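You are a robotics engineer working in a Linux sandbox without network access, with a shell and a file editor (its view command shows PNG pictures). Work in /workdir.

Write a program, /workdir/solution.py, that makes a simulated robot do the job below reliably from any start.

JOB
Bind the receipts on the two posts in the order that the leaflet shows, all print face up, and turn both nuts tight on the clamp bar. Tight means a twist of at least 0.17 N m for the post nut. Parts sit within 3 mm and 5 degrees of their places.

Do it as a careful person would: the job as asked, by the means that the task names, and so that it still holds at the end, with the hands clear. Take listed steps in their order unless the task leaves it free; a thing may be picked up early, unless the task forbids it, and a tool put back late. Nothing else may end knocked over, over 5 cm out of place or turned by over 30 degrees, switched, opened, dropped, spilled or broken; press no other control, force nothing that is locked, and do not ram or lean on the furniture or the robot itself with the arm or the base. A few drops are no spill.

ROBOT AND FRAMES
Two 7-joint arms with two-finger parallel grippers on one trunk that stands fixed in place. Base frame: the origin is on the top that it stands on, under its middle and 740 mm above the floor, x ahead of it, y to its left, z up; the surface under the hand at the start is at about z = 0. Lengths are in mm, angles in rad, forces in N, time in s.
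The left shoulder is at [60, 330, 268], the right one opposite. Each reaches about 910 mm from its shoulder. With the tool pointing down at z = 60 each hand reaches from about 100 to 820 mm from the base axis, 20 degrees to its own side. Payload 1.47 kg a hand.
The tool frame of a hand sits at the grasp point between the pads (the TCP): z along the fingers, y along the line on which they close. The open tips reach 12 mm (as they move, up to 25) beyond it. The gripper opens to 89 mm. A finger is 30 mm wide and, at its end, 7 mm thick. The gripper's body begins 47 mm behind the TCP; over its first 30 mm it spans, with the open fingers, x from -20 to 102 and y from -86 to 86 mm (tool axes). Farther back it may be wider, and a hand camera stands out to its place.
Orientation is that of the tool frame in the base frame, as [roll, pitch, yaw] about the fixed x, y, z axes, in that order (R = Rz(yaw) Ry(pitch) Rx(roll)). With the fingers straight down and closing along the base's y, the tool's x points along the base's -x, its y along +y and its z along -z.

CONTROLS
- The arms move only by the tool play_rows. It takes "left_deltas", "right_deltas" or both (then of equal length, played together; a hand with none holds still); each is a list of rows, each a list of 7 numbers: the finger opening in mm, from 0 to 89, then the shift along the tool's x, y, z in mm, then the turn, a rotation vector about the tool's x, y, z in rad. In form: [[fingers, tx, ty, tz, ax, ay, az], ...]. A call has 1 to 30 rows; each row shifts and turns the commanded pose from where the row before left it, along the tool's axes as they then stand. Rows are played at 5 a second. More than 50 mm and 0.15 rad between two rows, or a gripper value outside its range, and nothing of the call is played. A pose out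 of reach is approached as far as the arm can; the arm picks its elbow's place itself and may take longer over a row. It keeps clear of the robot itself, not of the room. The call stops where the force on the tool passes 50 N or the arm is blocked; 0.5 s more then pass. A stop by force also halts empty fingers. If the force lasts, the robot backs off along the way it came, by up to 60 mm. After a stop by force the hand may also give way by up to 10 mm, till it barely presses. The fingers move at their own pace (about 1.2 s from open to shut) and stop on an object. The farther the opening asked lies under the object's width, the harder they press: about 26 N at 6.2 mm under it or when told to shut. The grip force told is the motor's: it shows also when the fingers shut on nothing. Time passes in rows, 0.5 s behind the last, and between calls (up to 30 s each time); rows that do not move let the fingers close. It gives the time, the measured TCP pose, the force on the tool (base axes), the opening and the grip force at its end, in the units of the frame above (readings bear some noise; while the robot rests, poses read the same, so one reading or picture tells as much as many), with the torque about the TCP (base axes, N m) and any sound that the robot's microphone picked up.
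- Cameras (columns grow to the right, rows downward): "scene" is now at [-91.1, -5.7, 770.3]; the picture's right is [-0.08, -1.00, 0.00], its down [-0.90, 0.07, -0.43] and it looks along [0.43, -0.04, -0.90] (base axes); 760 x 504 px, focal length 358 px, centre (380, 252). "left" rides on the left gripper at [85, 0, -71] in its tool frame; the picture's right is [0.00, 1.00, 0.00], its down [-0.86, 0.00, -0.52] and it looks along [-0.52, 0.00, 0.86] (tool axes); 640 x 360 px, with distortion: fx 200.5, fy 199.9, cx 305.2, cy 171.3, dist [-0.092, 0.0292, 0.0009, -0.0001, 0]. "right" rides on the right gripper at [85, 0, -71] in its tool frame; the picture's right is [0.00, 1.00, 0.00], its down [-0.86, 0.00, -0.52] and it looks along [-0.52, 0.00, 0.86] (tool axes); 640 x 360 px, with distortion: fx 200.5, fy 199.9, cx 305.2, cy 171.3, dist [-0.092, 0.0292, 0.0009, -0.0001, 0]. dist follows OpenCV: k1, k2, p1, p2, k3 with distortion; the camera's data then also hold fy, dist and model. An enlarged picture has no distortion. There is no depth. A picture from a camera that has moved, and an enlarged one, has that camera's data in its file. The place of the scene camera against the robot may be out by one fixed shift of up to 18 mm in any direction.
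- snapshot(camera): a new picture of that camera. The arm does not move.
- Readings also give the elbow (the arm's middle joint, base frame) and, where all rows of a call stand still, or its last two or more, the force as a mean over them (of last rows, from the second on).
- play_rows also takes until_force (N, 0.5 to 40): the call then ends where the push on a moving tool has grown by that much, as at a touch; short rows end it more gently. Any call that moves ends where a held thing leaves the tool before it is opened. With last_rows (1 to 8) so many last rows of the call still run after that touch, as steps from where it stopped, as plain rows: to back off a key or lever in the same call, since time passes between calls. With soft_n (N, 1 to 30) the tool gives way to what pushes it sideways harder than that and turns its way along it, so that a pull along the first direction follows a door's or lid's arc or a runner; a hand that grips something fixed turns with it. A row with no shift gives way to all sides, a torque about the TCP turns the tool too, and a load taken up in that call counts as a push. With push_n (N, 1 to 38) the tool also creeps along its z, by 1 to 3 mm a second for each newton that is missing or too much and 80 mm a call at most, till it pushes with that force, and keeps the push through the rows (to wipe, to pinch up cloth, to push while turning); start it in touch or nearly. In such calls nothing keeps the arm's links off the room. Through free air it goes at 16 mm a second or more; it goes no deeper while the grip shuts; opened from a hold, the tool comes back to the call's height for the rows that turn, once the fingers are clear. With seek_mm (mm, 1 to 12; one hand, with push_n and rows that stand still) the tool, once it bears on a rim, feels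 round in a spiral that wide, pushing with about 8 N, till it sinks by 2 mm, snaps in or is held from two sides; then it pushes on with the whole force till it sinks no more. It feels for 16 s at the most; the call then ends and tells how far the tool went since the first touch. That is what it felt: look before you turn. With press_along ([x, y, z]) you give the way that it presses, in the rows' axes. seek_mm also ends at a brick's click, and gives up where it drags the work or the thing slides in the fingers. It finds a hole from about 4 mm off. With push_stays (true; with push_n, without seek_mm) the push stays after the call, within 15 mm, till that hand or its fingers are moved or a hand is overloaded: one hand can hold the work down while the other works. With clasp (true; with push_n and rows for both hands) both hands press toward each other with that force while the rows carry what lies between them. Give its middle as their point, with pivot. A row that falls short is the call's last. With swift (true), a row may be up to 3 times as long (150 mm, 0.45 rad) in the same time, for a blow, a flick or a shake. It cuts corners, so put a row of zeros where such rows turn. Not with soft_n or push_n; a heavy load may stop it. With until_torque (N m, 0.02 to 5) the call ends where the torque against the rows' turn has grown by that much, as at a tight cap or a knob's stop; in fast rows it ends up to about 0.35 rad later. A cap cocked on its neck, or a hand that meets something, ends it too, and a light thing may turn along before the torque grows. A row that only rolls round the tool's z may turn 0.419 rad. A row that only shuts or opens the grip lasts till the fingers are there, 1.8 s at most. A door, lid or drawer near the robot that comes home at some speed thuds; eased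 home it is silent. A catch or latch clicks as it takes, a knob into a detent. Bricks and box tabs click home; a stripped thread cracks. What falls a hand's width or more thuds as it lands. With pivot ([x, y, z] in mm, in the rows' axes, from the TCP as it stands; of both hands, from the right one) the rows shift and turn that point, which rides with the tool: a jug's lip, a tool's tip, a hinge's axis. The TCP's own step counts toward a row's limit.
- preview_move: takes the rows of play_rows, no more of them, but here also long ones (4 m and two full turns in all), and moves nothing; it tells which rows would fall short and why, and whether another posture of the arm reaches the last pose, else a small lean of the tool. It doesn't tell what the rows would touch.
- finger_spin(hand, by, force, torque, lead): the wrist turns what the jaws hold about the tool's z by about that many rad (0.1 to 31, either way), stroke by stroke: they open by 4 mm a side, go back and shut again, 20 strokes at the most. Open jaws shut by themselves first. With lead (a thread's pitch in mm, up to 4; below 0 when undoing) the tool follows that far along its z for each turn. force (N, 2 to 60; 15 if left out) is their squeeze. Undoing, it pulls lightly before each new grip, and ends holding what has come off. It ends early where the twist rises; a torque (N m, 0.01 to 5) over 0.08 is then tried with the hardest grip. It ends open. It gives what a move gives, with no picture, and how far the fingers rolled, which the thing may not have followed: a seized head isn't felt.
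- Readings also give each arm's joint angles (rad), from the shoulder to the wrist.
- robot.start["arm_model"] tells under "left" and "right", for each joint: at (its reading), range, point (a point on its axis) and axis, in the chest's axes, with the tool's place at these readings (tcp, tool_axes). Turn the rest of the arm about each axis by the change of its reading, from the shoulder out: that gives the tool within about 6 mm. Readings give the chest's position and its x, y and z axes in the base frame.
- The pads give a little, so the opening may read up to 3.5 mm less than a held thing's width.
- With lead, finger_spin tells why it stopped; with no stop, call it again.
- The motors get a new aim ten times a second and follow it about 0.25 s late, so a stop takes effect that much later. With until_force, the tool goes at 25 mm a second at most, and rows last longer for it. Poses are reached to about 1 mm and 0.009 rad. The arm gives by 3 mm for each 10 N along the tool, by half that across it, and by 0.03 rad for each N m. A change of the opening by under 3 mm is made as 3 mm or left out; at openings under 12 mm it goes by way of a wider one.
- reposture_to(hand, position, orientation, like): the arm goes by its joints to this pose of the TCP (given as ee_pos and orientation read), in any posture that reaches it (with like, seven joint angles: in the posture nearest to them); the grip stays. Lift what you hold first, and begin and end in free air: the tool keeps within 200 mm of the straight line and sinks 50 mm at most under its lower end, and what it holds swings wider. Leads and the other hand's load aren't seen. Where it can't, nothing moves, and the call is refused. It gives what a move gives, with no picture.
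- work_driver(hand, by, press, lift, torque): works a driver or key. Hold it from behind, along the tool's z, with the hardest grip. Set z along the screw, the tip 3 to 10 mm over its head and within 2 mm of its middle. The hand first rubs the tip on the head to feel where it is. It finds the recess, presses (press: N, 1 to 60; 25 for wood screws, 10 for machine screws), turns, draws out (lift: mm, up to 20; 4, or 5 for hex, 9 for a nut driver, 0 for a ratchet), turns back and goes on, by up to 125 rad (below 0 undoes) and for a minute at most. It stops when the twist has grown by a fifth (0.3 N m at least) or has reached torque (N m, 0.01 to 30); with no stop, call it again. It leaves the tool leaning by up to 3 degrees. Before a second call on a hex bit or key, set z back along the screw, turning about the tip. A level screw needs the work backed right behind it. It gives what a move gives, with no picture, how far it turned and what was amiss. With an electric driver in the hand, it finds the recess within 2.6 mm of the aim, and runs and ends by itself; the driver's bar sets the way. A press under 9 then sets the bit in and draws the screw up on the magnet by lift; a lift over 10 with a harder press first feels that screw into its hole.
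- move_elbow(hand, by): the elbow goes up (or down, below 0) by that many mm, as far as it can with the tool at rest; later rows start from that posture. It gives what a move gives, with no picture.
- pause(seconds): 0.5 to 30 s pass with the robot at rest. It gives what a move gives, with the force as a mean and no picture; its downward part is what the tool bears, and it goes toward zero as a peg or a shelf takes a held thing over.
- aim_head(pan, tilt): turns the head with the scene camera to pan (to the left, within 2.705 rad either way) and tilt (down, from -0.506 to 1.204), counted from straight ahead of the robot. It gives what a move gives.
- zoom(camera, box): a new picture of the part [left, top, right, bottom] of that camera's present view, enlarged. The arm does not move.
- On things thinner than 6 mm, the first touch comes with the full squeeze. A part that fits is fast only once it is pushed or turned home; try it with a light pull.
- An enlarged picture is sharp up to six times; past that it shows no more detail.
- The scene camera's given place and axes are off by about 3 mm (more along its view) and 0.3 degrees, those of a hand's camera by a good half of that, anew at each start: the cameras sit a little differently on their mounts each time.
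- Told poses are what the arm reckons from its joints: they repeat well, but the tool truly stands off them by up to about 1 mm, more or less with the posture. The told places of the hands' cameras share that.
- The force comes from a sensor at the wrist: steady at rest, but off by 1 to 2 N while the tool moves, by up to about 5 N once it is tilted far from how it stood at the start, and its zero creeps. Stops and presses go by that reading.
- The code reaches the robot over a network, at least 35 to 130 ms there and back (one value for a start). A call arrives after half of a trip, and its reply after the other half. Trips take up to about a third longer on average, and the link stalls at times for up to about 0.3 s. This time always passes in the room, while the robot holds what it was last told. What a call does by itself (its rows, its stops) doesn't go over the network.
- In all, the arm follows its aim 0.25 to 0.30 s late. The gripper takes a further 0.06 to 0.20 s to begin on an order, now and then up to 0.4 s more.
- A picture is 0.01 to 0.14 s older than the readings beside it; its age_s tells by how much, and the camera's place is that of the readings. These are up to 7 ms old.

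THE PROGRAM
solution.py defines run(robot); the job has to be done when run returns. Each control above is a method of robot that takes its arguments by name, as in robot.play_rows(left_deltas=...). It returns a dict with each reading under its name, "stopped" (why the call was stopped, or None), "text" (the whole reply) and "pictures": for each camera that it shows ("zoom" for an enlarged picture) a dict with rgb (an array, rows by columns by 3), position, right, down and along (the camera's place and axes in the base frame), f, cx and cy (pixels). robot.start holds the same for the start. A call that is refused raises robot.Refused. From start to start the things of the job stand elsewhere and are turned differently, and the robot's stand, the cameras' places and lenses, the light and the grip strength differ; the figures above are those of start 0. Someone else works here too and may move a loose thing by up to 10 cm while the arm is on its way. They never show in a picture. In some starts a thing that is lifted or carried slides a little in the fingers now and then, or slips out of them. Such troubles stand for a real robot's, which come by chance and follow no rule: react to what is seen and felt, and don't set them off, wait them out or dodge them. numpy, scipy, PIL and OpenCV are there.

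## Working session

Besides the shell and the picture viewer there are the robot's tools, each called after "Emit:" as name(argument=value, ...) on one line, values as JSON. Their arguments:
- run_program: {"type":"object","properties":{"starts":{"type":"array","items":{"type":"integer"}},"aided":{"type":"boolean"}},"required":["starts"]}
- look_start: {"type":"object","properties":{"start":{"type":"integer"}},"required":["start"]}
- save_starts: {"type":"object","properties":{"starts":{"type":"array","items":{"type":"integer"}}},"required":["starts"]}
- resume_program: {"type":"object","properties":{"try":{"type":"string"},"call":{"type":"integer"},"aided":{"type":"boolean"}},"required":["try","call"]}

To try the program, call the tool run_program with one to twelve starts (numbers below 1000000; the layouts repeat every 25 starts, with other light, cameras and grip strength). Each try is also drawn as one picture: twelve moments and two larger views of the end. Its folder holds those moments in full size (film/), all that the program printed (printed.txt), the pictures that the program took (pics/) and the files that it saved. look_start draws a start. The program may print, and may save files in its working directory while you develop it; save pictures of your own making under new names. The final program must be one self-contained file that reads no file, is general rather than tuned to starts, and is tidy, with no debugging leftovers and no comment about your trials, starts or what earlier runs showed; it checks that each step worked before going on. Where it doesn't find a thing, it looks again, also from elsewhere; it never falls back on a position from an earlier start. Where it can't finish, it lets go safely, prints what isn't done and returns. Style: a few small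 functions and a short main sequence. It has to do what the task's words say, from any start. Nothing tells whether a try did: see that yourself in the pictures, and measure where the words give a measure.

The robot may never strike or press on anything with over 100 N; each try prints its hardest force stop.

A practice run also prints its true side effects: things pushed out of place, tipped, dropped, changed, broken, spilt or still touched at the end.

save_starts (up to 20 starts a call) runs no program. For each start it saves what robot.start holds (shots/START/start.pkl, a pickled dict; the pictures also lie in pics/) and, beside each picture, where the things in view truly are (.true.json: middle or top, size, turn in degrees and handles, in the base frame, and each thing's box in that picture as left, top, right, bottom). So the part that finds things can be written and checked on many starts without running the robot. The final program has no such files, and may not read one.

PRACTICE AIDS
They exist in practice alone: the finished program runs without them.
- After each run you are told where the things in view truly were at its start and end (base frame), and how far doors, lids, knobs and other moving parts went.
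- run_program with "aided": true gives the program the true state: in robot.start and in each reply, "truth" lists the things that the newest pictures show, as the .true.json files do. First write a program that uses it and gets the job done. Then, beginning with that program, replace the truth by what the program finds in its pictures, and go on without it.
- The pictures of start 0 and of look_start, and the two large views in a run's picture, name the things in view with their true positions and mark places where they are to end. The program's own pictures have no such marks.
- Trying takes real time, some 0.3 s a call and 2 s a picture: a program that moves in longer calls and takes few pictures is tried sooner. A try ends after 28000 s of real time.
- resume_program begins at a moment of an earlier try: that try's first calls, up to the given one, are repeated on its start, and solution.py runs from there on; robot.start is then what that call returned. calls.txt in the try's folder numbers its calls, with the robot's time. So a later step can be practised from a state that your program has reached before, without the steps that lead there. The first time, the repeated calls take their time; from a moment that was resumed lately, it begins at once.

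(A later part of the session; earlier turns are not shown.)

View /workdir/view/t12.png

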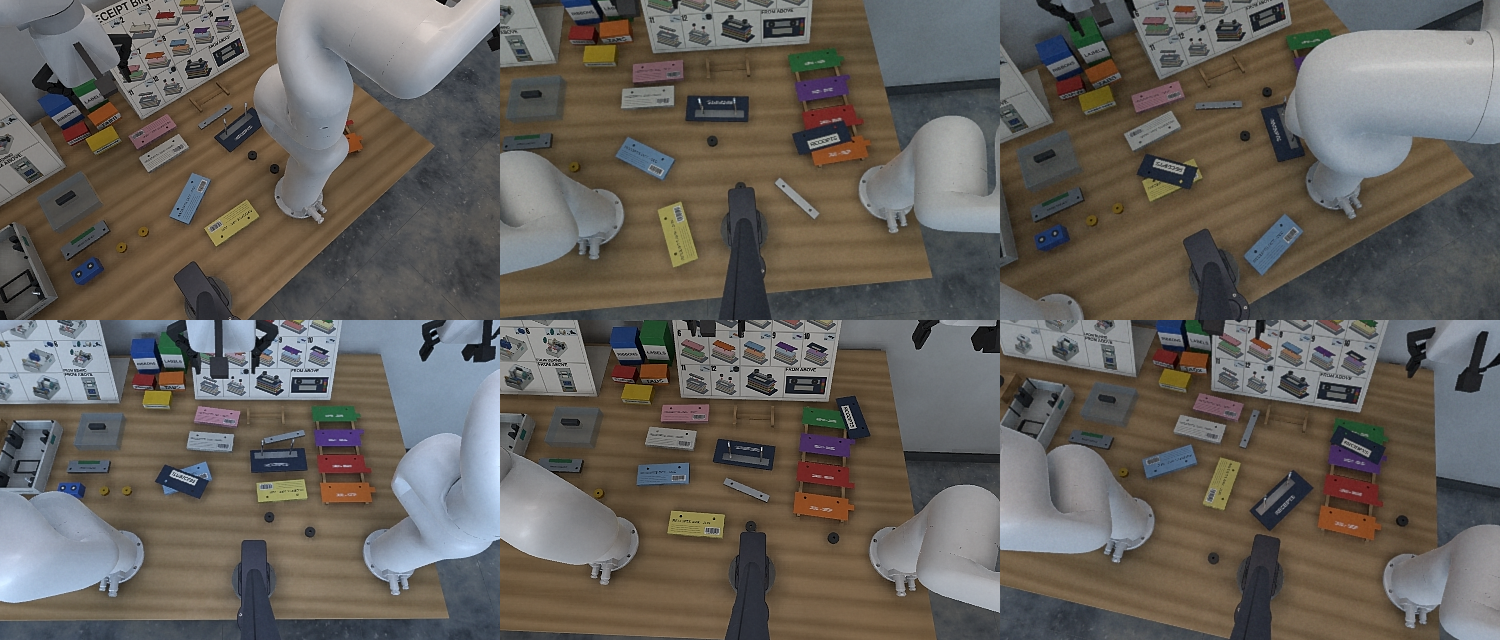

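View /workdir/view/t18.png

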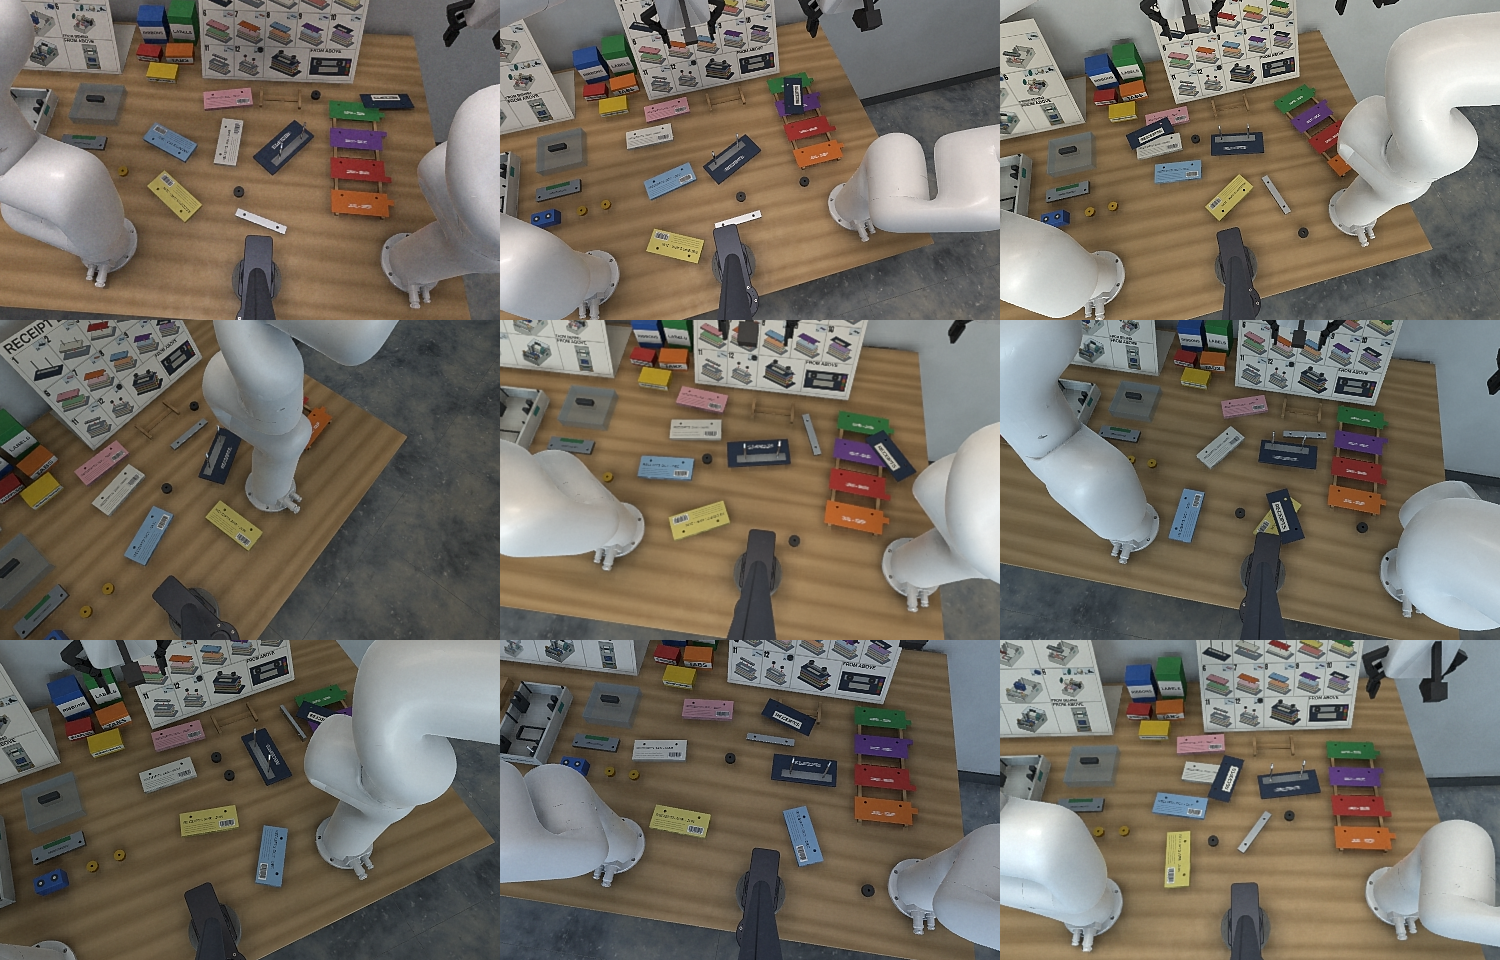

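```bash
cd /workdir; cat > solution.py <<'EOF'
import numpy as np
def run(robot):
    print([m for m in dir(robot) if not m.startswith('_')])
    for box in ([284,31,463,166],[290,50,380,110],[370,45,460,105],[290,95,380,165],[375,95,465,165],[350,205,440,265],[425,155,515,215],[435,210,525,280],[330,165,410,225],[245,290,320,335],[210,222,290,270],[300,225,340,255]):
        r=robot.zoom(camera='scene',box=box)
        p=r['pictures']['zoom']
        print(box,p['rgb'].shape,p['f'],p['cx'],p['cy'],r['time'], p['along'])
    print(r['text'])
    print(r.keys())
    r=robot.zoom(camera='right',box=[240,150,480,340])
    p=r['pictures']['zoom'];print({k:(v.shape if k=='rgb' else v) for k,v in p.items()})
    r=robot.snapshot(camera='right')
    print(r['text'])
    r=robot.play_rows(right_deltas=[[89,30,0,0,0,0,0]]*3)
    print(r['text'],r.keys(),r['pictures'].keys())
    r=robot.preview_move(right_deltas=[[89,300,0,0,0,0,0],[89,0,0,200,0,0,0],[89,200,0,0,0,0,2]])
    print(r)
EOF
```

```text
(no output)
```

Emit:
run_program(starts=[0], aided=true)

```text
start 0: the program crashed; ended at 0 s after 1 calls; force stops 0; side effects: none; picture: runs/003_start0/film.png
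truly, at the start (base frame, mm): binder back middle [305.0, -68.0, 44.0], turned 91.0 degrees; receipt wad middle [306.0, 291.0, 6.0], turned -82.0 degrees; tab divider middle [309.0, -259.0, 13.0], turned -88.0 degrees; receipt wad middle [133.0, 201.0, 6.0], turned -93.0 degrees; tab divider middle [479.0, -254.0, 13.0], turned -88.0 degrees; receipt wad middle [443.0, 196.0, 6.0], turned -85.0 degrees; tab divider middle [224.0, -261.0, 13.0], turned -88.0 degrees; receipt wad middle [140.0, -77.0, 6.0], turned -158.0 degrees; tab divider middle [394.0, -256.0, 13.0], turned -88.0 degrees; binder cover middle [449.0, -15.0, 11.0], turned -107.0 degrees; clamp bar middle [377.0, 24.0, 5.0], turned -91.0 degrees; post nut middle [40.0, -223.0, 8.0], turned 110.0 degrees; post nut middle [308.0, 115.0, 8.0], turned 137.0 degrees; divider rest middle [352.0, -250.0, 6.0], turned -88.0 degrees; leaflet middle [632.0, -50.0, 133.0], turned -92.0 degrees; cover rest middle [475.0, -40.0, 6.0], turned -90.0 degrees
truly, at the end (base frame, mm): binder back middle [305.0, -68.0, 44.0], turned 91.0 degrees; receipt wad middle [306.0, 291.0, 6.0], turned -82.0 degrees; tab divider middle [309.0, -259.0, 13.0], turned -88.0 degrees; receipt wad middle [133.0, 201.0, 6.0], turned -93.0 degrees; tab divider middle [479.0, -254.0, 13.0], turned -88.0 degrees; receipt wad middle [443.0, 196.0, 6.0], turned -85.0 degrees; tab divider middle [224.0, -261.0, 13.0], turned -88.0 degrees; receipt wad middle [140.0, -77.0, 6.0], turned -158.0 degrees; tab divider middle [394.0, -256.0, 13.0], turned -88.0 degrees; binder cover middle [449.0, -15.0, 11.0], turned -107.0 degrees; clamp bar middle [377.0, 24.0, 5.0], turned -91.0 degrees; post nut middle [40.0, -223.0, 8.0], turned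 110.0 degrees; post nut middle [308.0, 115.0, 8.0], turned 137.0 degrees; divider rest middle [352.0, -250.0, 6.0], turned -88.0 degrees; leaflet middle [632.0, -50.0, 133.0], turned -92.0 degrees; cover rest middle [475.0, -40.0, 6.0], turned -90.0 degrees
['Refused', 'start']
Traceback (most recent call last):
  File "solution.py", line 7, in run
    print(box,p['rgb'].shape,p['f'],p['cx'],p['cy'],r['time'], p['along'])
                                                    ~^^^^^^^^
KeyError: 'time'
```

```bash
cd /workdir; sed -i "s/,r\['time'\], p/, p/" solution.py
```

```text
(no output)
```

Emit:
run_program(starts=[0], aided=true)

```text
start 0: the program ran to its end; ended at 3 s after 16 calls; force stops 0; side effects: none; picture: runs/004_start0/film.png
truly, at the start (base frame, mm): binder back middle [305.0, -68.0, 44.0], turned 91.0 degrees; receipt wad middle [306.0, 291.0, 6.0], turned -82.0 degrees; tab divider middle [309.0, -259.0, 13.0], turned -88.0 degrees; receipt wad middle [133.0, 201.0, 6.0], turned -93.0 degrees; tab divider middle [479.0, -254.0, 13.0], turned -88.0 degrees; receipt wad middle [443.0, 196.0, 6.0], turned -85.0 degrees; tab divider middle [224.0, -261.0, 13.0], turned -88.0 degrees; receipt wad middle [140.0, -77.0, 6.0], turned -158.0 degrees; tab divider middle [394.0, -256.0, 13.0], turned -88.0 degrees; binder cover middle [449.0, -15.0, 11.0], turned -107.0 degrees; clamp bar middle [377.0, 24.0, 5.0], turned -91.0 degrees; post nut middle [40.0, -223.0, 8.0], turned 110.0 degrees; post nut middle [308.0, 115.0, 8.0], turned 137.0 degrees; divider rest middle [352.0, -250.0, 6.0], turned -88.0 degrees; leaflet middle [632.0, -50.0, 133.0], turned -92.0 degrees; cover rest middle [475.0, -40.0, 6.0],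 turned -90.0 degrees
truly, at the end (base frame, mm): binder back middle [305.0, -68.0, 44.0], turned 91.0 degrees; receipt wad middle [306.0, 291.0, 6.0], turned -82.0 degrees; tab divider middle [309.0, -259.0, 13.0], turned -88.0 degrees; receipt wad middle [133.0, 201.0, 6.0], turned -93.0 degrees; tab divider middle [479.0, -254.0, 13.0], turned -88.0 degrees; receipt wad middle [443.0, 196.0, 6.0], turned -85.0 degrees; tab divider middle [224.0, -261.0, 13.0], turned -88.0 degrees; receipt wad middle [140.0, -77.0, 6.0], turned -158.0 degrees; tab divider middle [394.0, -256.0, 13.0], turned -88.0 degrees; binder cover middle [449.0, -15.0, 11.0], turned -107.0 degrees; clamp bar middle [377.0, 24.0, 5.0], turned -91.0 degrees; post nut middle [40.0, -223.0, 8.0], turned 110.0 degrees; post nut middle [308.0, 115.0, 8.0], turned 137.0 degrees; divider rest middle [352.0, -250.0, 6.0], turned -88.0 degrees; cover rest middle [475.0, -40.0, 6.0], turned -90.0 degrees; rubber band carton middle [532.0, 290.0, 13.0], turned -93.0 degrees
 meet the robot's body; short by 19.0 mm and 0.0 rad; another posture of the arm reaches the last pose)", 'right hand would fall short': "row 2, 3 (row 2: the arm would meet the robot's body; short by 19.0 mm and 0.0 rad; another posture of the arm reaches the last pose)", 'truth': [{'name': 'binder back', 'centre': [305.0, -68.0, 44.0], 'size': [156.0, 70.0, 87.0], 'yaw': 91.0, 'tilt': 0, 'foot_top_z': [0.0, 87.0]}, {'name': 'receipt wad', 'centre': [306.0, 291.0, 6.0], 'size': [130.0, 55.0, 12.0], 'yaw': -82.0, 'tilt': 0, 'foot_top_z': [0.0, 12.0]}, {'name': 'tab divider', 'centre': [309.0, -259.0, 13.0], 'size': [144.0, 55.0, 2.0], 'yaw': -88.0, 'tilt': 0, 'foot_top_z': [12.0, 14.0]}, {'name': 'receipt wad', 'centre': [133.0, 201.0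, 6.0], 'size': [130.0, 55.0, 12.0], 'yaw': -93.0, 'tilt': 0, 'foot_top_z': [0.0, 12.0]}, {'name': 'tab divider', 'centre': [479.0, -254.0, 13.0], 'size': [144.0, 55.0, 2.0], 'yaw': -88.0, 'tilt': 0, 'foot_top_z': [12.0, 14.0]}, {'name': 'receipt wad', 'centre': [443.0, 196.0, 6.0], 'size': [130.0, 55.0, 12.0], 'yaw': -85.0, 'tilt': 0, 'foot_top_z': [0.0, 12.0]}, {'name': 'tab divider', 'centre': [224.0, -261.0, 13.0], 'size': [144.0, 55.0, 2.0], 'yaw': -88.0, 'tilt': 0, 'foot_top_z': [12.0, 14.0]}, {'name': 'receipt wad', 'centre': [140.0, -77.0, 6.0], 'size': [130.0, 55.0, 12.0], 'yaw': -158.0, 'tilt': 0, 'foot_top_z': [0.0, 12.0]}, {'name': 'tab divider', 'centre': [394.0, -256.0, 13.0], 'size': [144.0, 55.0, 2.0], 'yaw': -88.0, 'tilt': 0, 'foot_top_z': [12.0, 14.0]}, {'name': 'binder cover', 'centre': [449.0, -15.0, 11.0], 'size': [134.0, 57.0, 3.0], 'yaw': -107.0, 'tilt': 7, 'foot_top_z': [0.0, 21.0]}, {'name': 'clamp bar', 'centre': [377.0, 24.0, 5.0], 'size': [120.0, 18.0, 9.0], 'yaw': -91.0, 'tilt': 0, 'foot_top_z': [0.0, 9.0]}, {'name': 'post nut', 'centre': [40.0, -223.0, 8.0], 'size': [25.0, 25.0, 16.0], 'yaw': 110.0, 'tilt': 0, 'foot_top_z': [0.0, 16.0]}, {'name': 'post nut', 'centre': [308.0, 115.0, 8.0], 'size': [25.0, 25.0, 16.0], 'yaw': 137.0, 'tilt': 0, 'foot_top_z': [0.0, 16.0]}, {'name': 'divider rest', 'centre': [352.0, -250.0, 6.0], 'size': [112.0, 320.0, 12.0], 'yaw': -88.0, 'tilt': 0, 'foot_top_z': [0.0, 12.0]}, {'name': 'cover rest', 'centre': [475.0, -40.0, 6.0], 'size': [112.0, 64.0, 12.0], 'yaw': -90.0, 'tilt': 0, 'foot_top_z': [0.0, 12.0]}, {'name': 'rubber band carton', 'centre': [532.0, 290.0, 13.0], 'size': [80.0, 50.0, 26.0], 'yaw': -93.0, 'tilt': 0, 'foot_top_z': [0.0, 26.0]}], 'pictures': {}}
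```

```bash
cd /workdir; cut -c1-700 runs/004_start0/printed.txt; ls runs/004_start0 runs/004_start0/pics; cat runs/004_start0/calls.txt | cut -c1-200
```

```text
['Refused', 'start']
[284, 31, 463, 166] (504, 760, 3) 1337.8 404.3 825.1 [ 0.4291 -0.0354 -0.9026]
[290, 50, 380, 110] (504, 760, 3) 3010.0 758.0 1696.8 [ 0.4291 -0.0354 -0.9026]
[370, 45, 460, 105] (504, 760, 3) 3010.0 86.0 1738.8 [ 0.4291 -0.0354 -0.9026]
[290, 95, 380, 165] (504, 760, 3) 2580.0 704.0 1130.4 [ 0.4291 -0.0354 -0.9026]
[375, 95, 465, 165] (504, 760, 3) 2580.0 92.0 1130.4 [ 0.4291 -0.0354 -0.9026]
[350, 205, 440, 265] (504, 760, 3) 3010.0 254.0 394.8 [ 0.4291 -0.0354 -0.9026]
[425, 155, 515, 215] (504, 760, 3) 3010.0 -376.0 814.8 [ 0.4291 -0.0354 -0.9026]
[435, 210, 525, 280] (504, 760, 3) 2580.0 -340.0 302.4 [ 0.4291 -0.0354 -0.9026]
[330, 165, 410, 225] (504, 760, 3) 3010.0 464.0 730.8 [ 0.4291 -0.0354 -0.9026]
[245, 290, 320, 335] (504, 760, 3) 3631.1 1368.0 -361.1 [ 0.4291 -0.0354 -0.9026]
[210, 222, 290, 270] (504, 760, 3) 3404.1 1615.0 309.0 [ 0.4291 -0.0354 -0.9026]
[300, 225, 340, 255] (504, 760, 3) 5733.2 1340.0 444.0 [ 0.4291 -0.0354 -0.9026]
16.00 times; it has an f, cx and cy of its own
dict_keys(['stopped', 'text', '16.00 times; it has an f, cx and cy of its own', 'truth', 'pictures'])
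{'position': array([ 342.2, -175.9,  375.1]), 'right': array([-2.e-04,  1.e+00, -9.e-04]), 'down': array([8.552e-01, 6.000e-04, 5.185e-01]), 'along': array([ 5.185e-01, -7.000e-04, -8.552e-01]), 'f': 351.3, 'cx': 215.7, 'cy': 39.9, 'age_s': 0.041, 'rgb': (358, 640, 3)}
taken
time: 2.5
left_ee_pos: [369.5, 127.9, 312.3]
left_orientation: [3.141, 0.0, -3.141]
left_ft_force: [-0.1, -0.1, -0.1]
left_wrist_torque: [0.01, -0.01, 0.0]
left_grip_width: 88.8
left_grasp_force: 0.2
left_joint angles: [1.07, -0.41, -0.403, 2.164, -0.162, 1.36, -2.412]
left_elbow: [43.1, 404.0, 556.0]
right_ee_pos: [338.1, -175.7, 303.7]
right_orientation: [-3.142, 0.004, 3.141]
right_ft_force: [-0.1, -0.1, -0.2]
right_wrist_torque: [0.03, -0.02, 0.01]
right_grip_width: 88.8
right_grasp_force: 0.1
right_joint angles: [1.349, -0.717, -0.609, 2.313, -0.391, 1.459, -2.232]
right_elbow: [54.1, -492.9, 517.0]
right joints allow a turn about the tool's z of: [6.283, -1.92]
chest position: [0.1, 0.1, 268.0]
chest axes: [[1.0, -0.0001, 0.0], [0.0001, 1.0, 0.0], [0.0, 0.0, 1.0]]
head pan, tilt: [-0.082, 1.126] dict_keys(['stopped', 'text', 'time', 'left_ee_pos', 'left_orientation', 'left_ft_force', 'left_wrist_torque', 'left_grip_width', 'left_grasp_force', 'left_joint angles', 'left_elbow', 'right_ee_pos', 'right_orientation', 'right_ft_force', 'right_wrist_torque', 'right_grip_width', 'right_grasp_force', 'right_joint angles', 'right_elbow', "right joints allow a turn about the tool's z of", 'chest position', 'chest axes', 'head pan, tilt', 'truth', 'pictures']) dict_keys([])
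{'stopped': None, 'text': "right hand would fall short: row 2, 3 (row 2: the arm would meet the robot's body; short by 19.0 mm and 0.0 rad; another posture of the arm reaches the last pose)", 'right hand would fall short': "row 2, 3 (row 2: the arm would meet the robot's body; short by 19.0 mm and 0.0 rad; another posture of the arm reaches the last pose)", 'truth': [{'name': 'binder back', 'centre': [305.0, -68.0, 44.0], 'size': [156.0, 70.0, 87.0], 'yaw': 91.0, 'tilt': 0, 'foot_top_z': [0.0, 87.0]}, {'name': 'receipt wad', 'centre': [306.0, 291.0, 6.0], 'size': [130.0, 55.0, 12.0], 'yaw': -82.0, 'tilt': 0, 'foot_top_z': [0.0, 12.0]}, {'name': 'tab divider', 'centre': [309.0, -259.0, 13.0],
runs/004_start0:
calls.txt
film
film.png
pics
printed.txt
solution.py

runs/004_start0/pics:
000_left.json
000_left.png
000_right.json
000_right.png
000_scene.json
000_scene.png
001_zoom.json
001_zoom.png
002_zoom.json
002_zoom.png
003_zoom.json
003_zoom.png
004_zoom.json
004_zoom.png
005_zoom.json
005_zoom.png
006_zoom.json
006_zoom.png
007_zoom.json
007_zoom.png
008_zoom.json
008_zoom.png
009_zoom.json
009_zoom.png
010_zoom.json
010_zoom.png
011_zoom.json
011_zoom.png
012_zoom.json
012_zoom.png
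013_zoom.json
013_zoom.png
014_right.json
014_right.png
1 0.1 s zoom
2 0.2 s zoom
3 0.3 s zoom
4 0.4 s zoom
5 0.4 s zoom
6 0.5 s zoom
7 0.6 s zoom
8 0.7 s zoom
9 0.8 s zoom
10 0.8 s zoom
11 0.9 s zoom
12 1.0 s zoom
13 1.1 s zoom
14 1.1 s snapshot
15 2.5 s play_rows
16 2.6 s preview_move
```

```bash
cd /workdir; cat > mont.py <<'EOF'
import sys,cv2,numpy as np
def mont(files,out,cols=2,scale=1.0):
    ims=[cv2.imread(f) if isinstance(f,str) else f for f in files]
    if scale!=1: ims=[cv2.resize(i,None,fx=scale,fy=scale,interpolation=cv2.INTER_AREA if scale<1 else cv2.INTER_CUBIC) for i in ims]
    h=max(i.shape[0] for i in ims);w=max(i.shape[1] for i in ims)
    rows=(len(ims)+cols-1)//cols
    o=np.zeros((rows*h,cols*w,3),np.uint8)
    for k,i in enumerate(ims): o[k//cols*h:k//cols*h+i.shape[0],k%cols*w:k%cols*w+i.shape[1]]=i
    cv2.imwrite(out,o)
if __name__=='__main__':
    mont(sys.argv[4:],sys.argv[1],int(sys.argv[2]),float(sys.argv[3]))
EOF
P=runs/004_start0/pics; python3 mont.py view/a.png 2 1 $P/00[2-5]_zoom.png; python3 mont.py view/b.png 2 1 $P/00[6-9]_zoom.png $P/010_zoom.png $P/012_zoom.png
```

```text
(no output)
```

View /workdir/view/a.png

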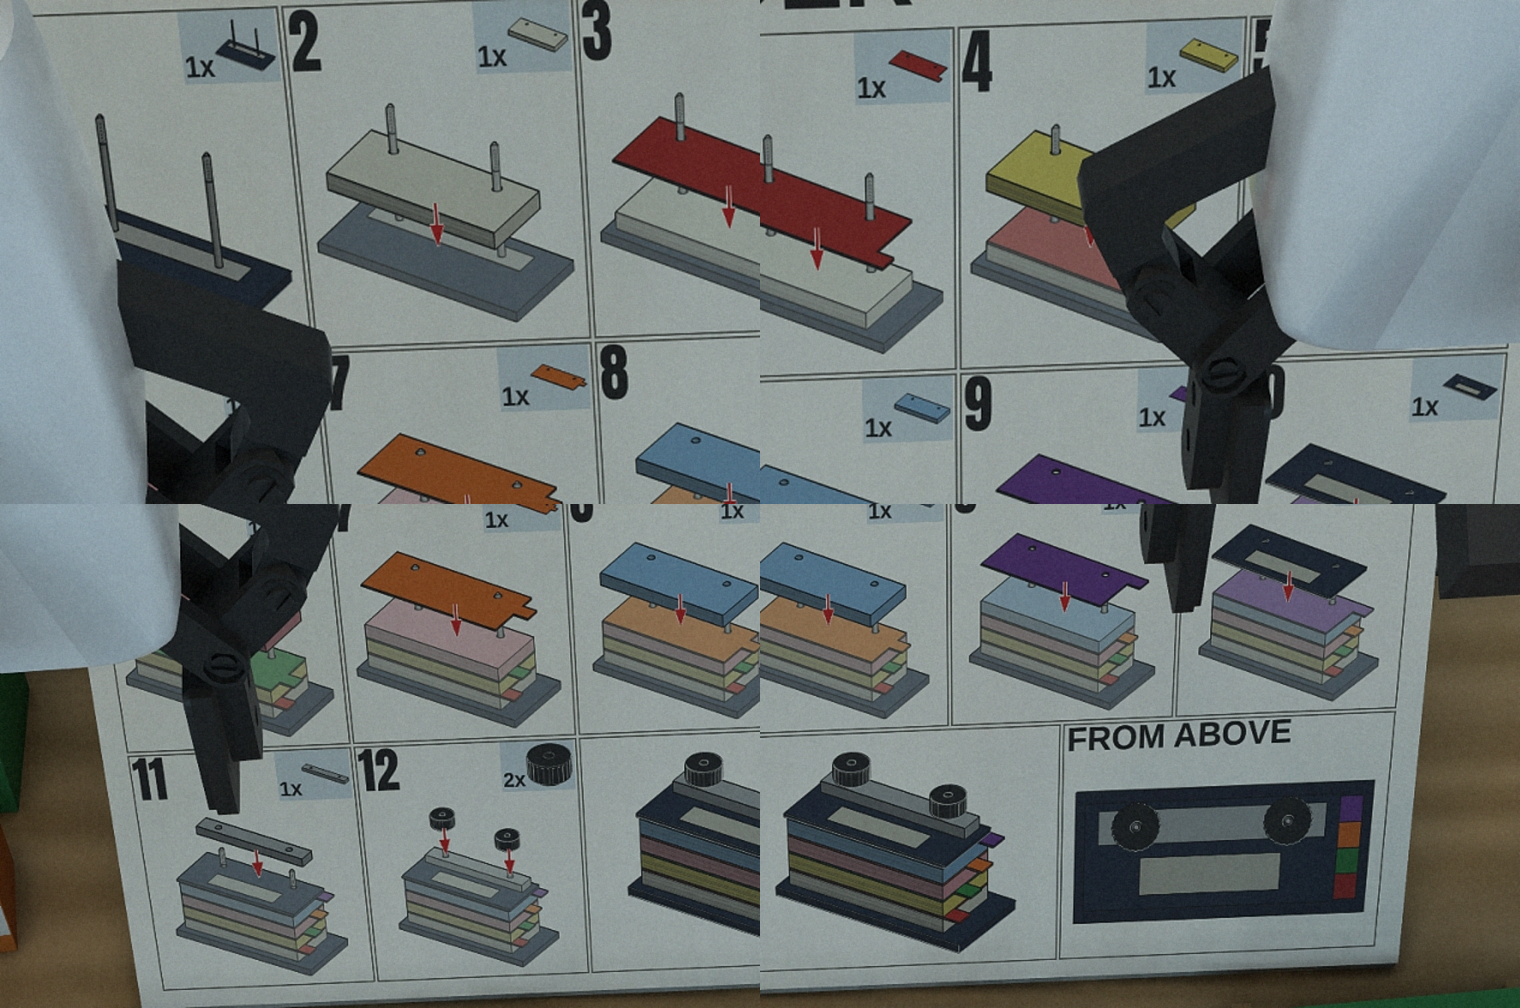

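View /workdir/view/b.png

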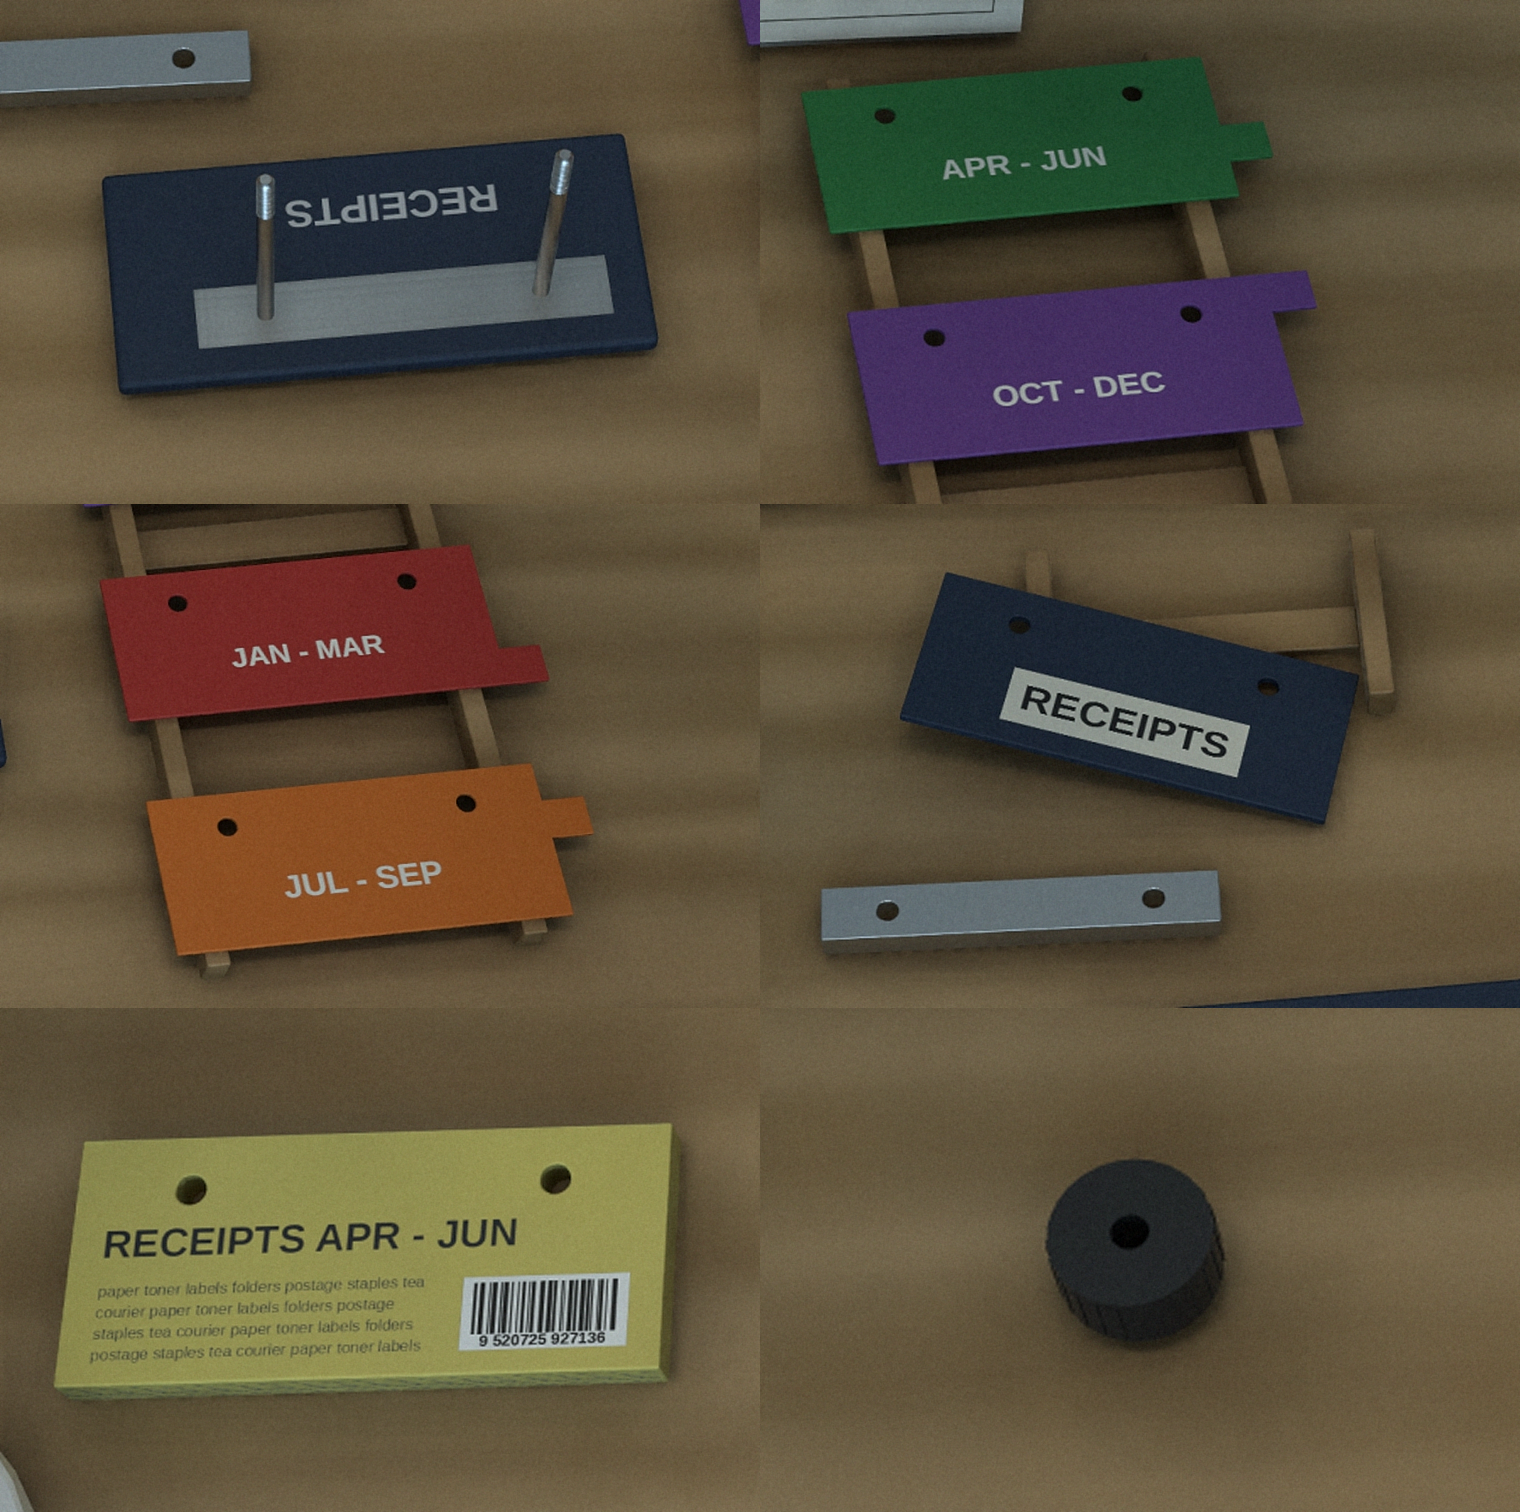

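```bash
cd /workdir; mkdir -p dev; cat > dev/base.py <<'EOF'
import numpy as np, cv2, pickle
from scipy.spatial.transform import Rotation as Rot
np.set_printoptions(precision=2,suppress=True,linewidth=160)
def frame(R,p):
    T=np.eye(4);T[:3,:3]=R;T[:3,3]=p;return T
def down(x,y,z,yaw):
    c,s=np.cos(yaw),np.sin(yaw)
    return frame([[c,s,0],[s,-c,0],[0,0,-1]],[x,y,z])
def rows_between(A,B,grip,step=40,turn=.13):
    rv=Rot.from_matrix(A[:3,:3].T@B[:3,:3]).as_rotvec()
    n=max(1,int(np.ceil(max(np.linalg.norm(B[:3,3]-A[:3,3])/step,np.linalg.norm(rv)/turn))))
    out=[];R=A[:3,:3]
    for i in range(n):
        out.append([float(grip),*map(float,R.T@(B[:3,3]-A[:3,3])/n),*map(float,rv/n)])
        R=R@Rot.from_rotvec(rv/n).as_matrix()
    return out
class Bot:
    def __init__(s,robot):
        s.robot=robot;s.r=robot.start;s.grip={h:(89 if s.r[h+'_grip_width']>85 else max(0,s.r[h+'_grip_width']-(4 if s.r[h+'_grasp_force']>5 else 0))) for h in('left','right')};s.pics=[]
    def pose(s,h): return frame(Rot.from_euler('xyz',s.r[h+'_orientation']).as_matrix(),s.r[h+'_ee_pos'])
    def play(s,h,rows,**k):
        for i in range(0,len(rows),30):
            s.r=s.robot.play_rows(**{h+'_deltas':rows[i:i+30]},**k)
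            if s.r['stopped']: break
        s.grip[h]=rows[-1][0]
        return s.r['stopped']
    def move(s,h,T,grip=None,step=40,**k):
        return s.play(h,rows_between(s.pose(h),T,s.grip[h] if grip is None else grip,step),**k)
    def jaw(s,h,g): return s.play(h,[[g,0,0,0,0,0,0]])
    def show(s,h,tag=''):
        r=s.r;print(tag,'t',r['time'],r[h+'_ee_pos'],r[h+'_orientation'],'F',r[h+'_ft_force'],'M',r[h+'_wrist_torque'],'w',r[h+'_grip_width'],r[h+'_grasp_force'],r['stopped'] or '')
    def zoom(s,cam,box,tag=''):
        p=s.robot.zoom(camera=cam,box=box)['pictures']['zoom'];s.keep(p,cam,tag);return p
    def snap(s,cam,tag=''):
        p=s.robot.snapshot(camera=cam)['pictures'][cam];s.keep(p,cam,tag);return p
    def keep(s,p,cam,tag):
        s.pics.append(dict(p,cam=cam,tag=tag,T={h:s.pose(h) for h in('left','right')},w={h:s.r[h+'_grip_width'] for h in('left','right')}))
    def save(s): pickle.dump(s.pics,open('pics.pkl','wb'))
EOF
cat dev/base.py > solution.py; cat >> solution.py <<'EOF'
def run(robot):
    b=Bot(robot);h='right'
    b.move('left',down(300,400,330,np.pi));b.show('left')
    b.move(h,down(200,60,150,np.pi));b.show(h,'go')
    for i in range(3):
        b.play(h,[[89,0,0,0,0,0,0]]);b.show(h,'zero')
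    for i in range(3):
        b.move(h,down(200,60,150,np.pi));b.show(h,'again')
    for i in range(4):
        b.play(h,[[89,0.3,0,0,0,0,0]]);b.show(h,'x.3')
    for g in (89,70,62,55,40,30,25,18,9,0):
        b.move(h,down(200,60,32,np.pi));b.jaw(h,g);b.show(h,'jaw%d'%g)
        if g in(89,62,55,25): b.snap(h,'jaw%d'%g)
        b.move(h,down(200,60,5,np.pi),step=2,until_force=3);b.show(h,'  touch')
    b.move(h,down(300,0,200,np.pi),grip=55)
    T=frame(np.array([[0,0,1],[-1,0,0],[0,-1,0.]]).T@np.eye(3),[300,250,200])
    T[:3,:3]=np.array([[0,0,1],[-1,0,0],[0,-1,0.]]).T
    T[:3,:3]=down(0,0,0,np.pi/2)[:3,:3]@Rot.from_rotvec([0,-1.0,0]).as_matrix()
    b.move('left',frame(down(0,0,0,np.pi/2)[:3,:3],[300,300,260]));b.move('left',T);b.show('left')
    b.snap('left','side')
    b.zoom('left',[160,60,480,240],'side')
    b.move(h,down(300,0,200,np.pi/2));b.show(h)
    b.zoom('left',[160,60,480,240],'front')
    b.snap('scene')
    b.save()
EOF
```

```text
(no output)
```

Emit:
run_program(starts=[0])

```text
start 0: the program ran to its end; ended at 65 s after 54 calls; force stops 0; side effects: none; picture: runs/005_start0/film.png
truly, at the start (base frame, mm): binder back middle [305.0, -68.0, 44.0], turned 91.0 degrees; receipt wad middle [306.0, 291.0, 6.0], turned -82.0 degrees; tab divider middle [309.0, -259.0, 13.0], turned -88.0 degrees; receipt wad middle [133.0, 201.0, 6.0], turned -93.0 degrees; tab divider middle [479.0, -254.0, 13.0], turned -88.0 degrees; receipt wad middle [443.0, 196.0, 6.0], turned -85.0 degrees; tab divider middle [224.0, -261.0, 13.0], turned -88.0 degrees; receipt wad middle [140.0, -77.0, 6.0], turned -158.0 degrees; tab divider middle [394.0, -256.0, 13.0], turned -88.0 degrees; binder cover middle [449.0, -15.0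, 11.0], turned -107.0 degrees; clamp bar middle [377.0, 24.0, 5.0], turned -91.0 degrees; post nut middle [40.0, -223.0, 8.0], turned 110.0 degrees; post nut middle [308.0, 115.0, 8.0], turned 137.0 degrees; divider rest middle [352.0, -250.0, 6.0], turned -88.0 degrees; leaflet middle [632.0, -50.0, 133.0], turned -92.0 degrees; cover rest middle [475.0, -40.0, 6.0], turned -90.0 degrees
truly, at the end (base frame, mm): binder back middle [305.0, -68.0, 44.0], turned 91.0 degrees; receipt wad middle [306.0, 291.0, 6.0], turned -82.0 degrees; tab divider middle [309.0, -259.0, 13.0], turned -88.0 degrees; receipt wad middle [133.0, 201.0, 6.0], turned -93.0 degrees; tab divider middle [479.0, -254.0, 13.0], turned -88.0 degrees; receipt wad middle [443.0, 196.0, 6.0], turned -85.0 degrees; tab divider middle [224.0, -261.0, 13.0], turned -88.0 degrees; receipt wad middle [140.0, -77.0, 6.0], turned -158.0 degrees; tab divider middle [394.0, -256.0, 13.0], turned -88.0 degrees; binder cover middle [449.0, -15.0, 11.0], turned -107.0 degrees; clamp bar middle [377.0, 24.0, 5.0], turned -91.0 degrees; post nut middle [40.0, -223.0, 8.0], turned 110.0 degrees; post nut middle [308.0, 115.0, 8.0], turned 137.0 degrees; thumb nut middle [230.0, 335.0, 8.0], turned -90.0 degrees; cover rest middle [475.0, -40.0, 6.0], turned -90.0 degrees; thumb nut middle [230.0, 395.0, 8.0], turned -90.0 degrees
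the tool got
jaw40 t 35.1 [199.3, 59.7, 32.5] [-3.135, 0.002, -3.138] F [0.0, 0.0, -0.1] M [0.01, -0.01, 0.0] w 40.0 0.0 
  touch t 36.9 [199.7, 59.9, 24.0] [3.141, 0.002, -3.138] F [-0.1, -0.2, 0.5] M [0.04, -0.02, 0.01] w 40.0 0.1 stopped in row 6 (right hand): the force on the tool changed by as much as was asked; the commanded pose now lies on the row's line, as far along as the tool got
jaw30 t 38.7 [199.8, 59.9, 31.7] [3.14, 0.002, -3.138] F [-0.1, 0.0, 0.0] M [0.01, -0.02, 0.01] w 30.0 0.1 
  touch t 40.5 [199.9, 60.0, 24.8] [3.141, 0.002, -3.138] F [-0.3, -0.2, 0.4] M [0.02, -0.06, 0.02] w 30.0 0.2 stopped in row 6 (right hand): the force on the tool changed by as much as was asked; the commanded pose now lies on the row's line, as far along as the tool got
jaw25 t 42.3 [199.6, 59.4, 31.7] [-3.138, 0.002, 3.136] F [-0.2, -0.2, -0.1] M [0.03, -0.04, 0.0] w 24.8 0.0 
  touch t 44.1 [199.6, 60.3, 25.3] [-3.138, 0.002, 3.136] F [0.1, -0.5, 0.5] M [0.02, 0.01, 0.02] w 24.8 0.0 stopped in row 6 (right hand): the force on the tool changed by as much as was asked; the commanded pose now lies on the row's line, as far along as the tool got
jaw18 t 46.0 [200.7, 59.9, 31.5] [-3.14, -0.007, -3.138] F [-0.2, 0.0, 0.0] M [0.01, -0.04, 0.0] w 18.0 0.1 
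  touch t 47.6 [200.8, 59.8, 25.3] [-3.14, -0.007, -3.138] F [-0.2, 0.2, 0.4] M [-0.01, -0.04, 0.01] w 18.0 0.1 stopped in row 5 (right hand): the force on the tool changed by as much as was asked; the commanded pose now lies on the row's line, as far along as the tool got
jaw9 t 49.6 [199.9, 59.7, 32.4] [3.138, 0.005, 3.14] F [-0.3, 0.2, -0.1] M [-0.02, -0.04, 0.0] w 8.0 0.0 
  touch t 51.3 [199.7, 60.1, 25.1] [3.138, 0.005, 3.14] F [-0.1, 0.3, 0.6] M [-0.04, -0.04, 0.0] w 8.0 0.1 stopped in row 5 (right hand): the force on the tool changed by as much as was asked; the commanded pose now lies on the row's line, as far along as the tool got
jaw0 t 53.5 [199.5, 59.6, 31.8] [3.142, 0.0, 3.141] F [-0.3, 0.1, -0.1] M [-0.01, -0.06, 0.01] w 0.0 20.8 
  touch t 55.4 [199.7, 59.7, 24.5] [3.142, 0.0, 3.141] F [-0.3, -0.4, 1.4] M [-0.01, -0.01, 0.02] w 0.0 21.2 stopped in row 6 (right hand): the force on the tool changed by as much as was asked; the commanded pose now lies on the row's line, as far along as the tool got
 t 61.2 [299.6, 295.8, 256.8] [-3.142, 0.068, 1.569] F [0.2, 0.0, -0.1] M [0.01, 0.04, 0.0] w 88.8 0.2 
 t 64.6 [300.3, 0.0, 199.7] [-3.138, 0.0, 1.569] F [-0.4, 0.1, 0.1] M [-0.01, -0.07, 0.01] w 54.5 0.1
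```

```bash
cd /workdir; cut -c1-150 runs/005_start0/printed.txt | head -24; grep -n "^left" runs/005_start0/printed.txt | cut -c1-600; P=runs/005_start0/pics; ls $P/*.png; python3 mont.py view/a.png 2 1 $P/00[1-8]*.png
```

```text
 t 2.4 [300.4, 400.1, 329.2] [-3.14, 0.002, -3.141] F [-0.2, 0.1, -0.1] M [-0.01, -0.03, 0.0] w 88.8 0.1 
go t 5.8 [201.0, 59.5, 150.2] [-3.142, 0.002, 3.141] F [-0.1, -0.1, -0.1] M [0.01, -0.03, 0.0] w 88.8 0.0 
zero t 7.5 [200.9, 59.5, 150.2] [-3.142, 0.002, 3.141] F [-0.3, -0.1, 0.0] M [0.03, -0.05, 0.0] w 88.8 0.0 
zero t 8.3 [200.9, 59.5, 150.2] [-3.142, 0.002, 3.141] F [-0.3, -0.1, 0.0] M [0.03, -0.06, 0.0] w 88.8 0.1 
zero t 9.1 [200.9, 59.5, 150.2] [-3.142, 0.002, 3.141] F [-0.2, -0.1, 0.0] M [0.03, -0.04, 0.0] w 88.8 0.0 
again t 10.1 [199.7, 59.6, 150.0] [-3.142, 0.002, -3.14] F [-0.2, -0.1, -0.1] M [0.03, -0.03, 0.0] w 88.8 0.0 
again t 10.9 [199.8, 60.6, 149.9] [-3.142, 0.002, -3.14] F [0.0, 0.0, -0.3] M [0.01, -0.01, 0.01] w 88.8 0.1 
again t 11.7 [200.0, 60.6, 149.9] [-3.142, -0.007, 3.141] F [-0.3, -0.1, -0.1] M [0.01, -0.04, 0.01] w 88.8 0.0 
x.3 t 12.5 [200.0, 59.4, 149.8] [-3.142, -0.007, 3.141] F [-0.2, -0.1, 0.0] M [0.02, -0.04, 0.01] w 88.8 0.1 
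x.3 t 13.3 [200.0, 59.5, 149.9] [-3.142, -0.007, 3.141] F [-0.2, 0.0, 0.1] M [0.0, -0.03, 0.0] w 88.8 0.1 
x.3 t 14.1 [198.9, 59.7, 149.8] [-3.142, -0.007, -3.14] F [0.0, 0.1, 0.1] M [-0.01, -0.01, 0.0] w 88.8 0.0 
x.3 t 14.9 [199.0, 59.7, 149.9] [-3.142, -0.007, 3.141] F [0.0, 0.0, 0.0] M [0.01, -0.01, 0.0] w 88.8 0.0 
jaw89 t 17.0 [200.2, 60.2, 31.7] [-3.136, 0.0, 3.137] F [-0.1, -0.1, 0.1] M [0.02, -0.03, 0.01] w 88.8 0.0 
  touch t 20.1 [199.9, 60.4, 12.2] [3.142, 0.0, 3.136] F [-0.6, 0.0, 0.7] M [-0.02, -0.05, 0.0] w 88.8 0.0 stopped in row 12 (right hand): the force o
jaw70 t 22.1 [199.6, 59.8, 32.1] [3.14, 0.002, -3.138] F [0.0, 0.1, -0.2] M [0.0, 0.0, 0.0] w 70.0 0.0 
  touch t 24.5 [199.5, 60.4, 18.7] [-3.141, 0.002, -3.138] F [-0.1, 0.0, 0.7] M [-0.03, -0.02, 0.01] w 70.0 0.1 stopped in row 9 (right hand): the for
jaw62 t 26.7 [200.2, 59.2, 32.2] [3.14, 0.002, -3.138] F [0.1, 0.0, -0.2] M [0.0, 0.0, 0.0] w 62.0 0.2 
  touch t 29.0 [200.2, 60.3, 20.7] [3.14, 0.002, -3.138] F [-0.2, 0.1, 0.4] M [-0.02, -0.02, 0.0] w 62.0 0.4 stopped in row 8 (right hand): the force 
jaw55 t 30.8 [200.2, 58.9, 32.1] [3.14, -0.007, 3.136] F [-0.2, 0.3, 0.0] M [-0.04, -0.03, 0.0] w 54.8 0.0 
  touch t 33.1 [200.5, 60.2, 22.0] [3.14, -0.007, 3.136] F [-0.3, 0.3, 0.7] M [-0.05, -0.03, 0.0] w 54.8 0.2 stopped in row 7 (right hand): the force 
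jaw40 t 35.1 [199.3, 59.7, 32.5] [-3.135, 0.002, -3.138] F [0.0, 0.0, -0.1] M [0.01, -0.01, 0.0] w 40.0 0.0 
  touch t 36.9 [199.7, 59.9, 24.0] [3.141, 0.002, -3.138] F [-0.1, -0.2, 0.5] M [0.04, -0.02, 0.01] w 40.0 0.1 stopped in row 6 (right hand): the forc
jaw30 t 38.7 [199.8, 59.9, 31.7] [3.14, 0.002, -3.138] F [-0.1, 0.0, 0.0] M [0.01, -0.02, 0.01] w 30.0 0.1 
  touch t 40.5 [199.9, 60.0, 24.8] [3.141, 0.002, -3.138] F [-0.3, -0.2, 0.4] M [0.02, -0.06, 0.02] w 30.0 0.2 stopped in row 6 (right hand): the forc
runs/005_start0/pics/000_left.png
runs/005_start0/pics/000_right.png
runs/005_start0/pics/000_scene.png
runs/005_start0/pics/018_right.png
runs/005_start0/pics/026_right.png
runs/005_start0/pics/031_right.png
runs/005_start0/pics/043_right.png
runs/005_start0/pics/060_left.png
runs/005_start0/pics/061_zoom.png
runs/005_start0/pics/064_zoom.png
runs/005_start0/pics/065_scene.png[ WARN:0@0.007] global loadsave.cpp:275 findDecoder imread_('runs/005_start0/pics/00[1-8]*.png'): can't open/read file: check file path/integrity
Traceback (most recent call last):
  File "/workdir/mont.py", line 11, in <module>
    mont(sys.argv[4:],sys.argv[1],int(sys.argv[2]),float(sys.argv[3]))
    ~~~~^^^^^^^^^^^^^^^^^^^^^^^^^^^^^^^^^^^^^^^^^^^^^^^^^^^^^^^^^^^^^^
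  File "/workdir/mont.py", line 5, in mont
    h=max(i.shape[0] for i in ims);w=max(i.shape[1] for i in ims)
  File "/workdir/mont.py", line 5, in <genexpr>
    h=max(i.shape[0] for i in ims);w=max(i.shape[1] for i in ims)
          ^^^^^^^
AttributeError: 'NoneType' object has no attribute 'shape'
```

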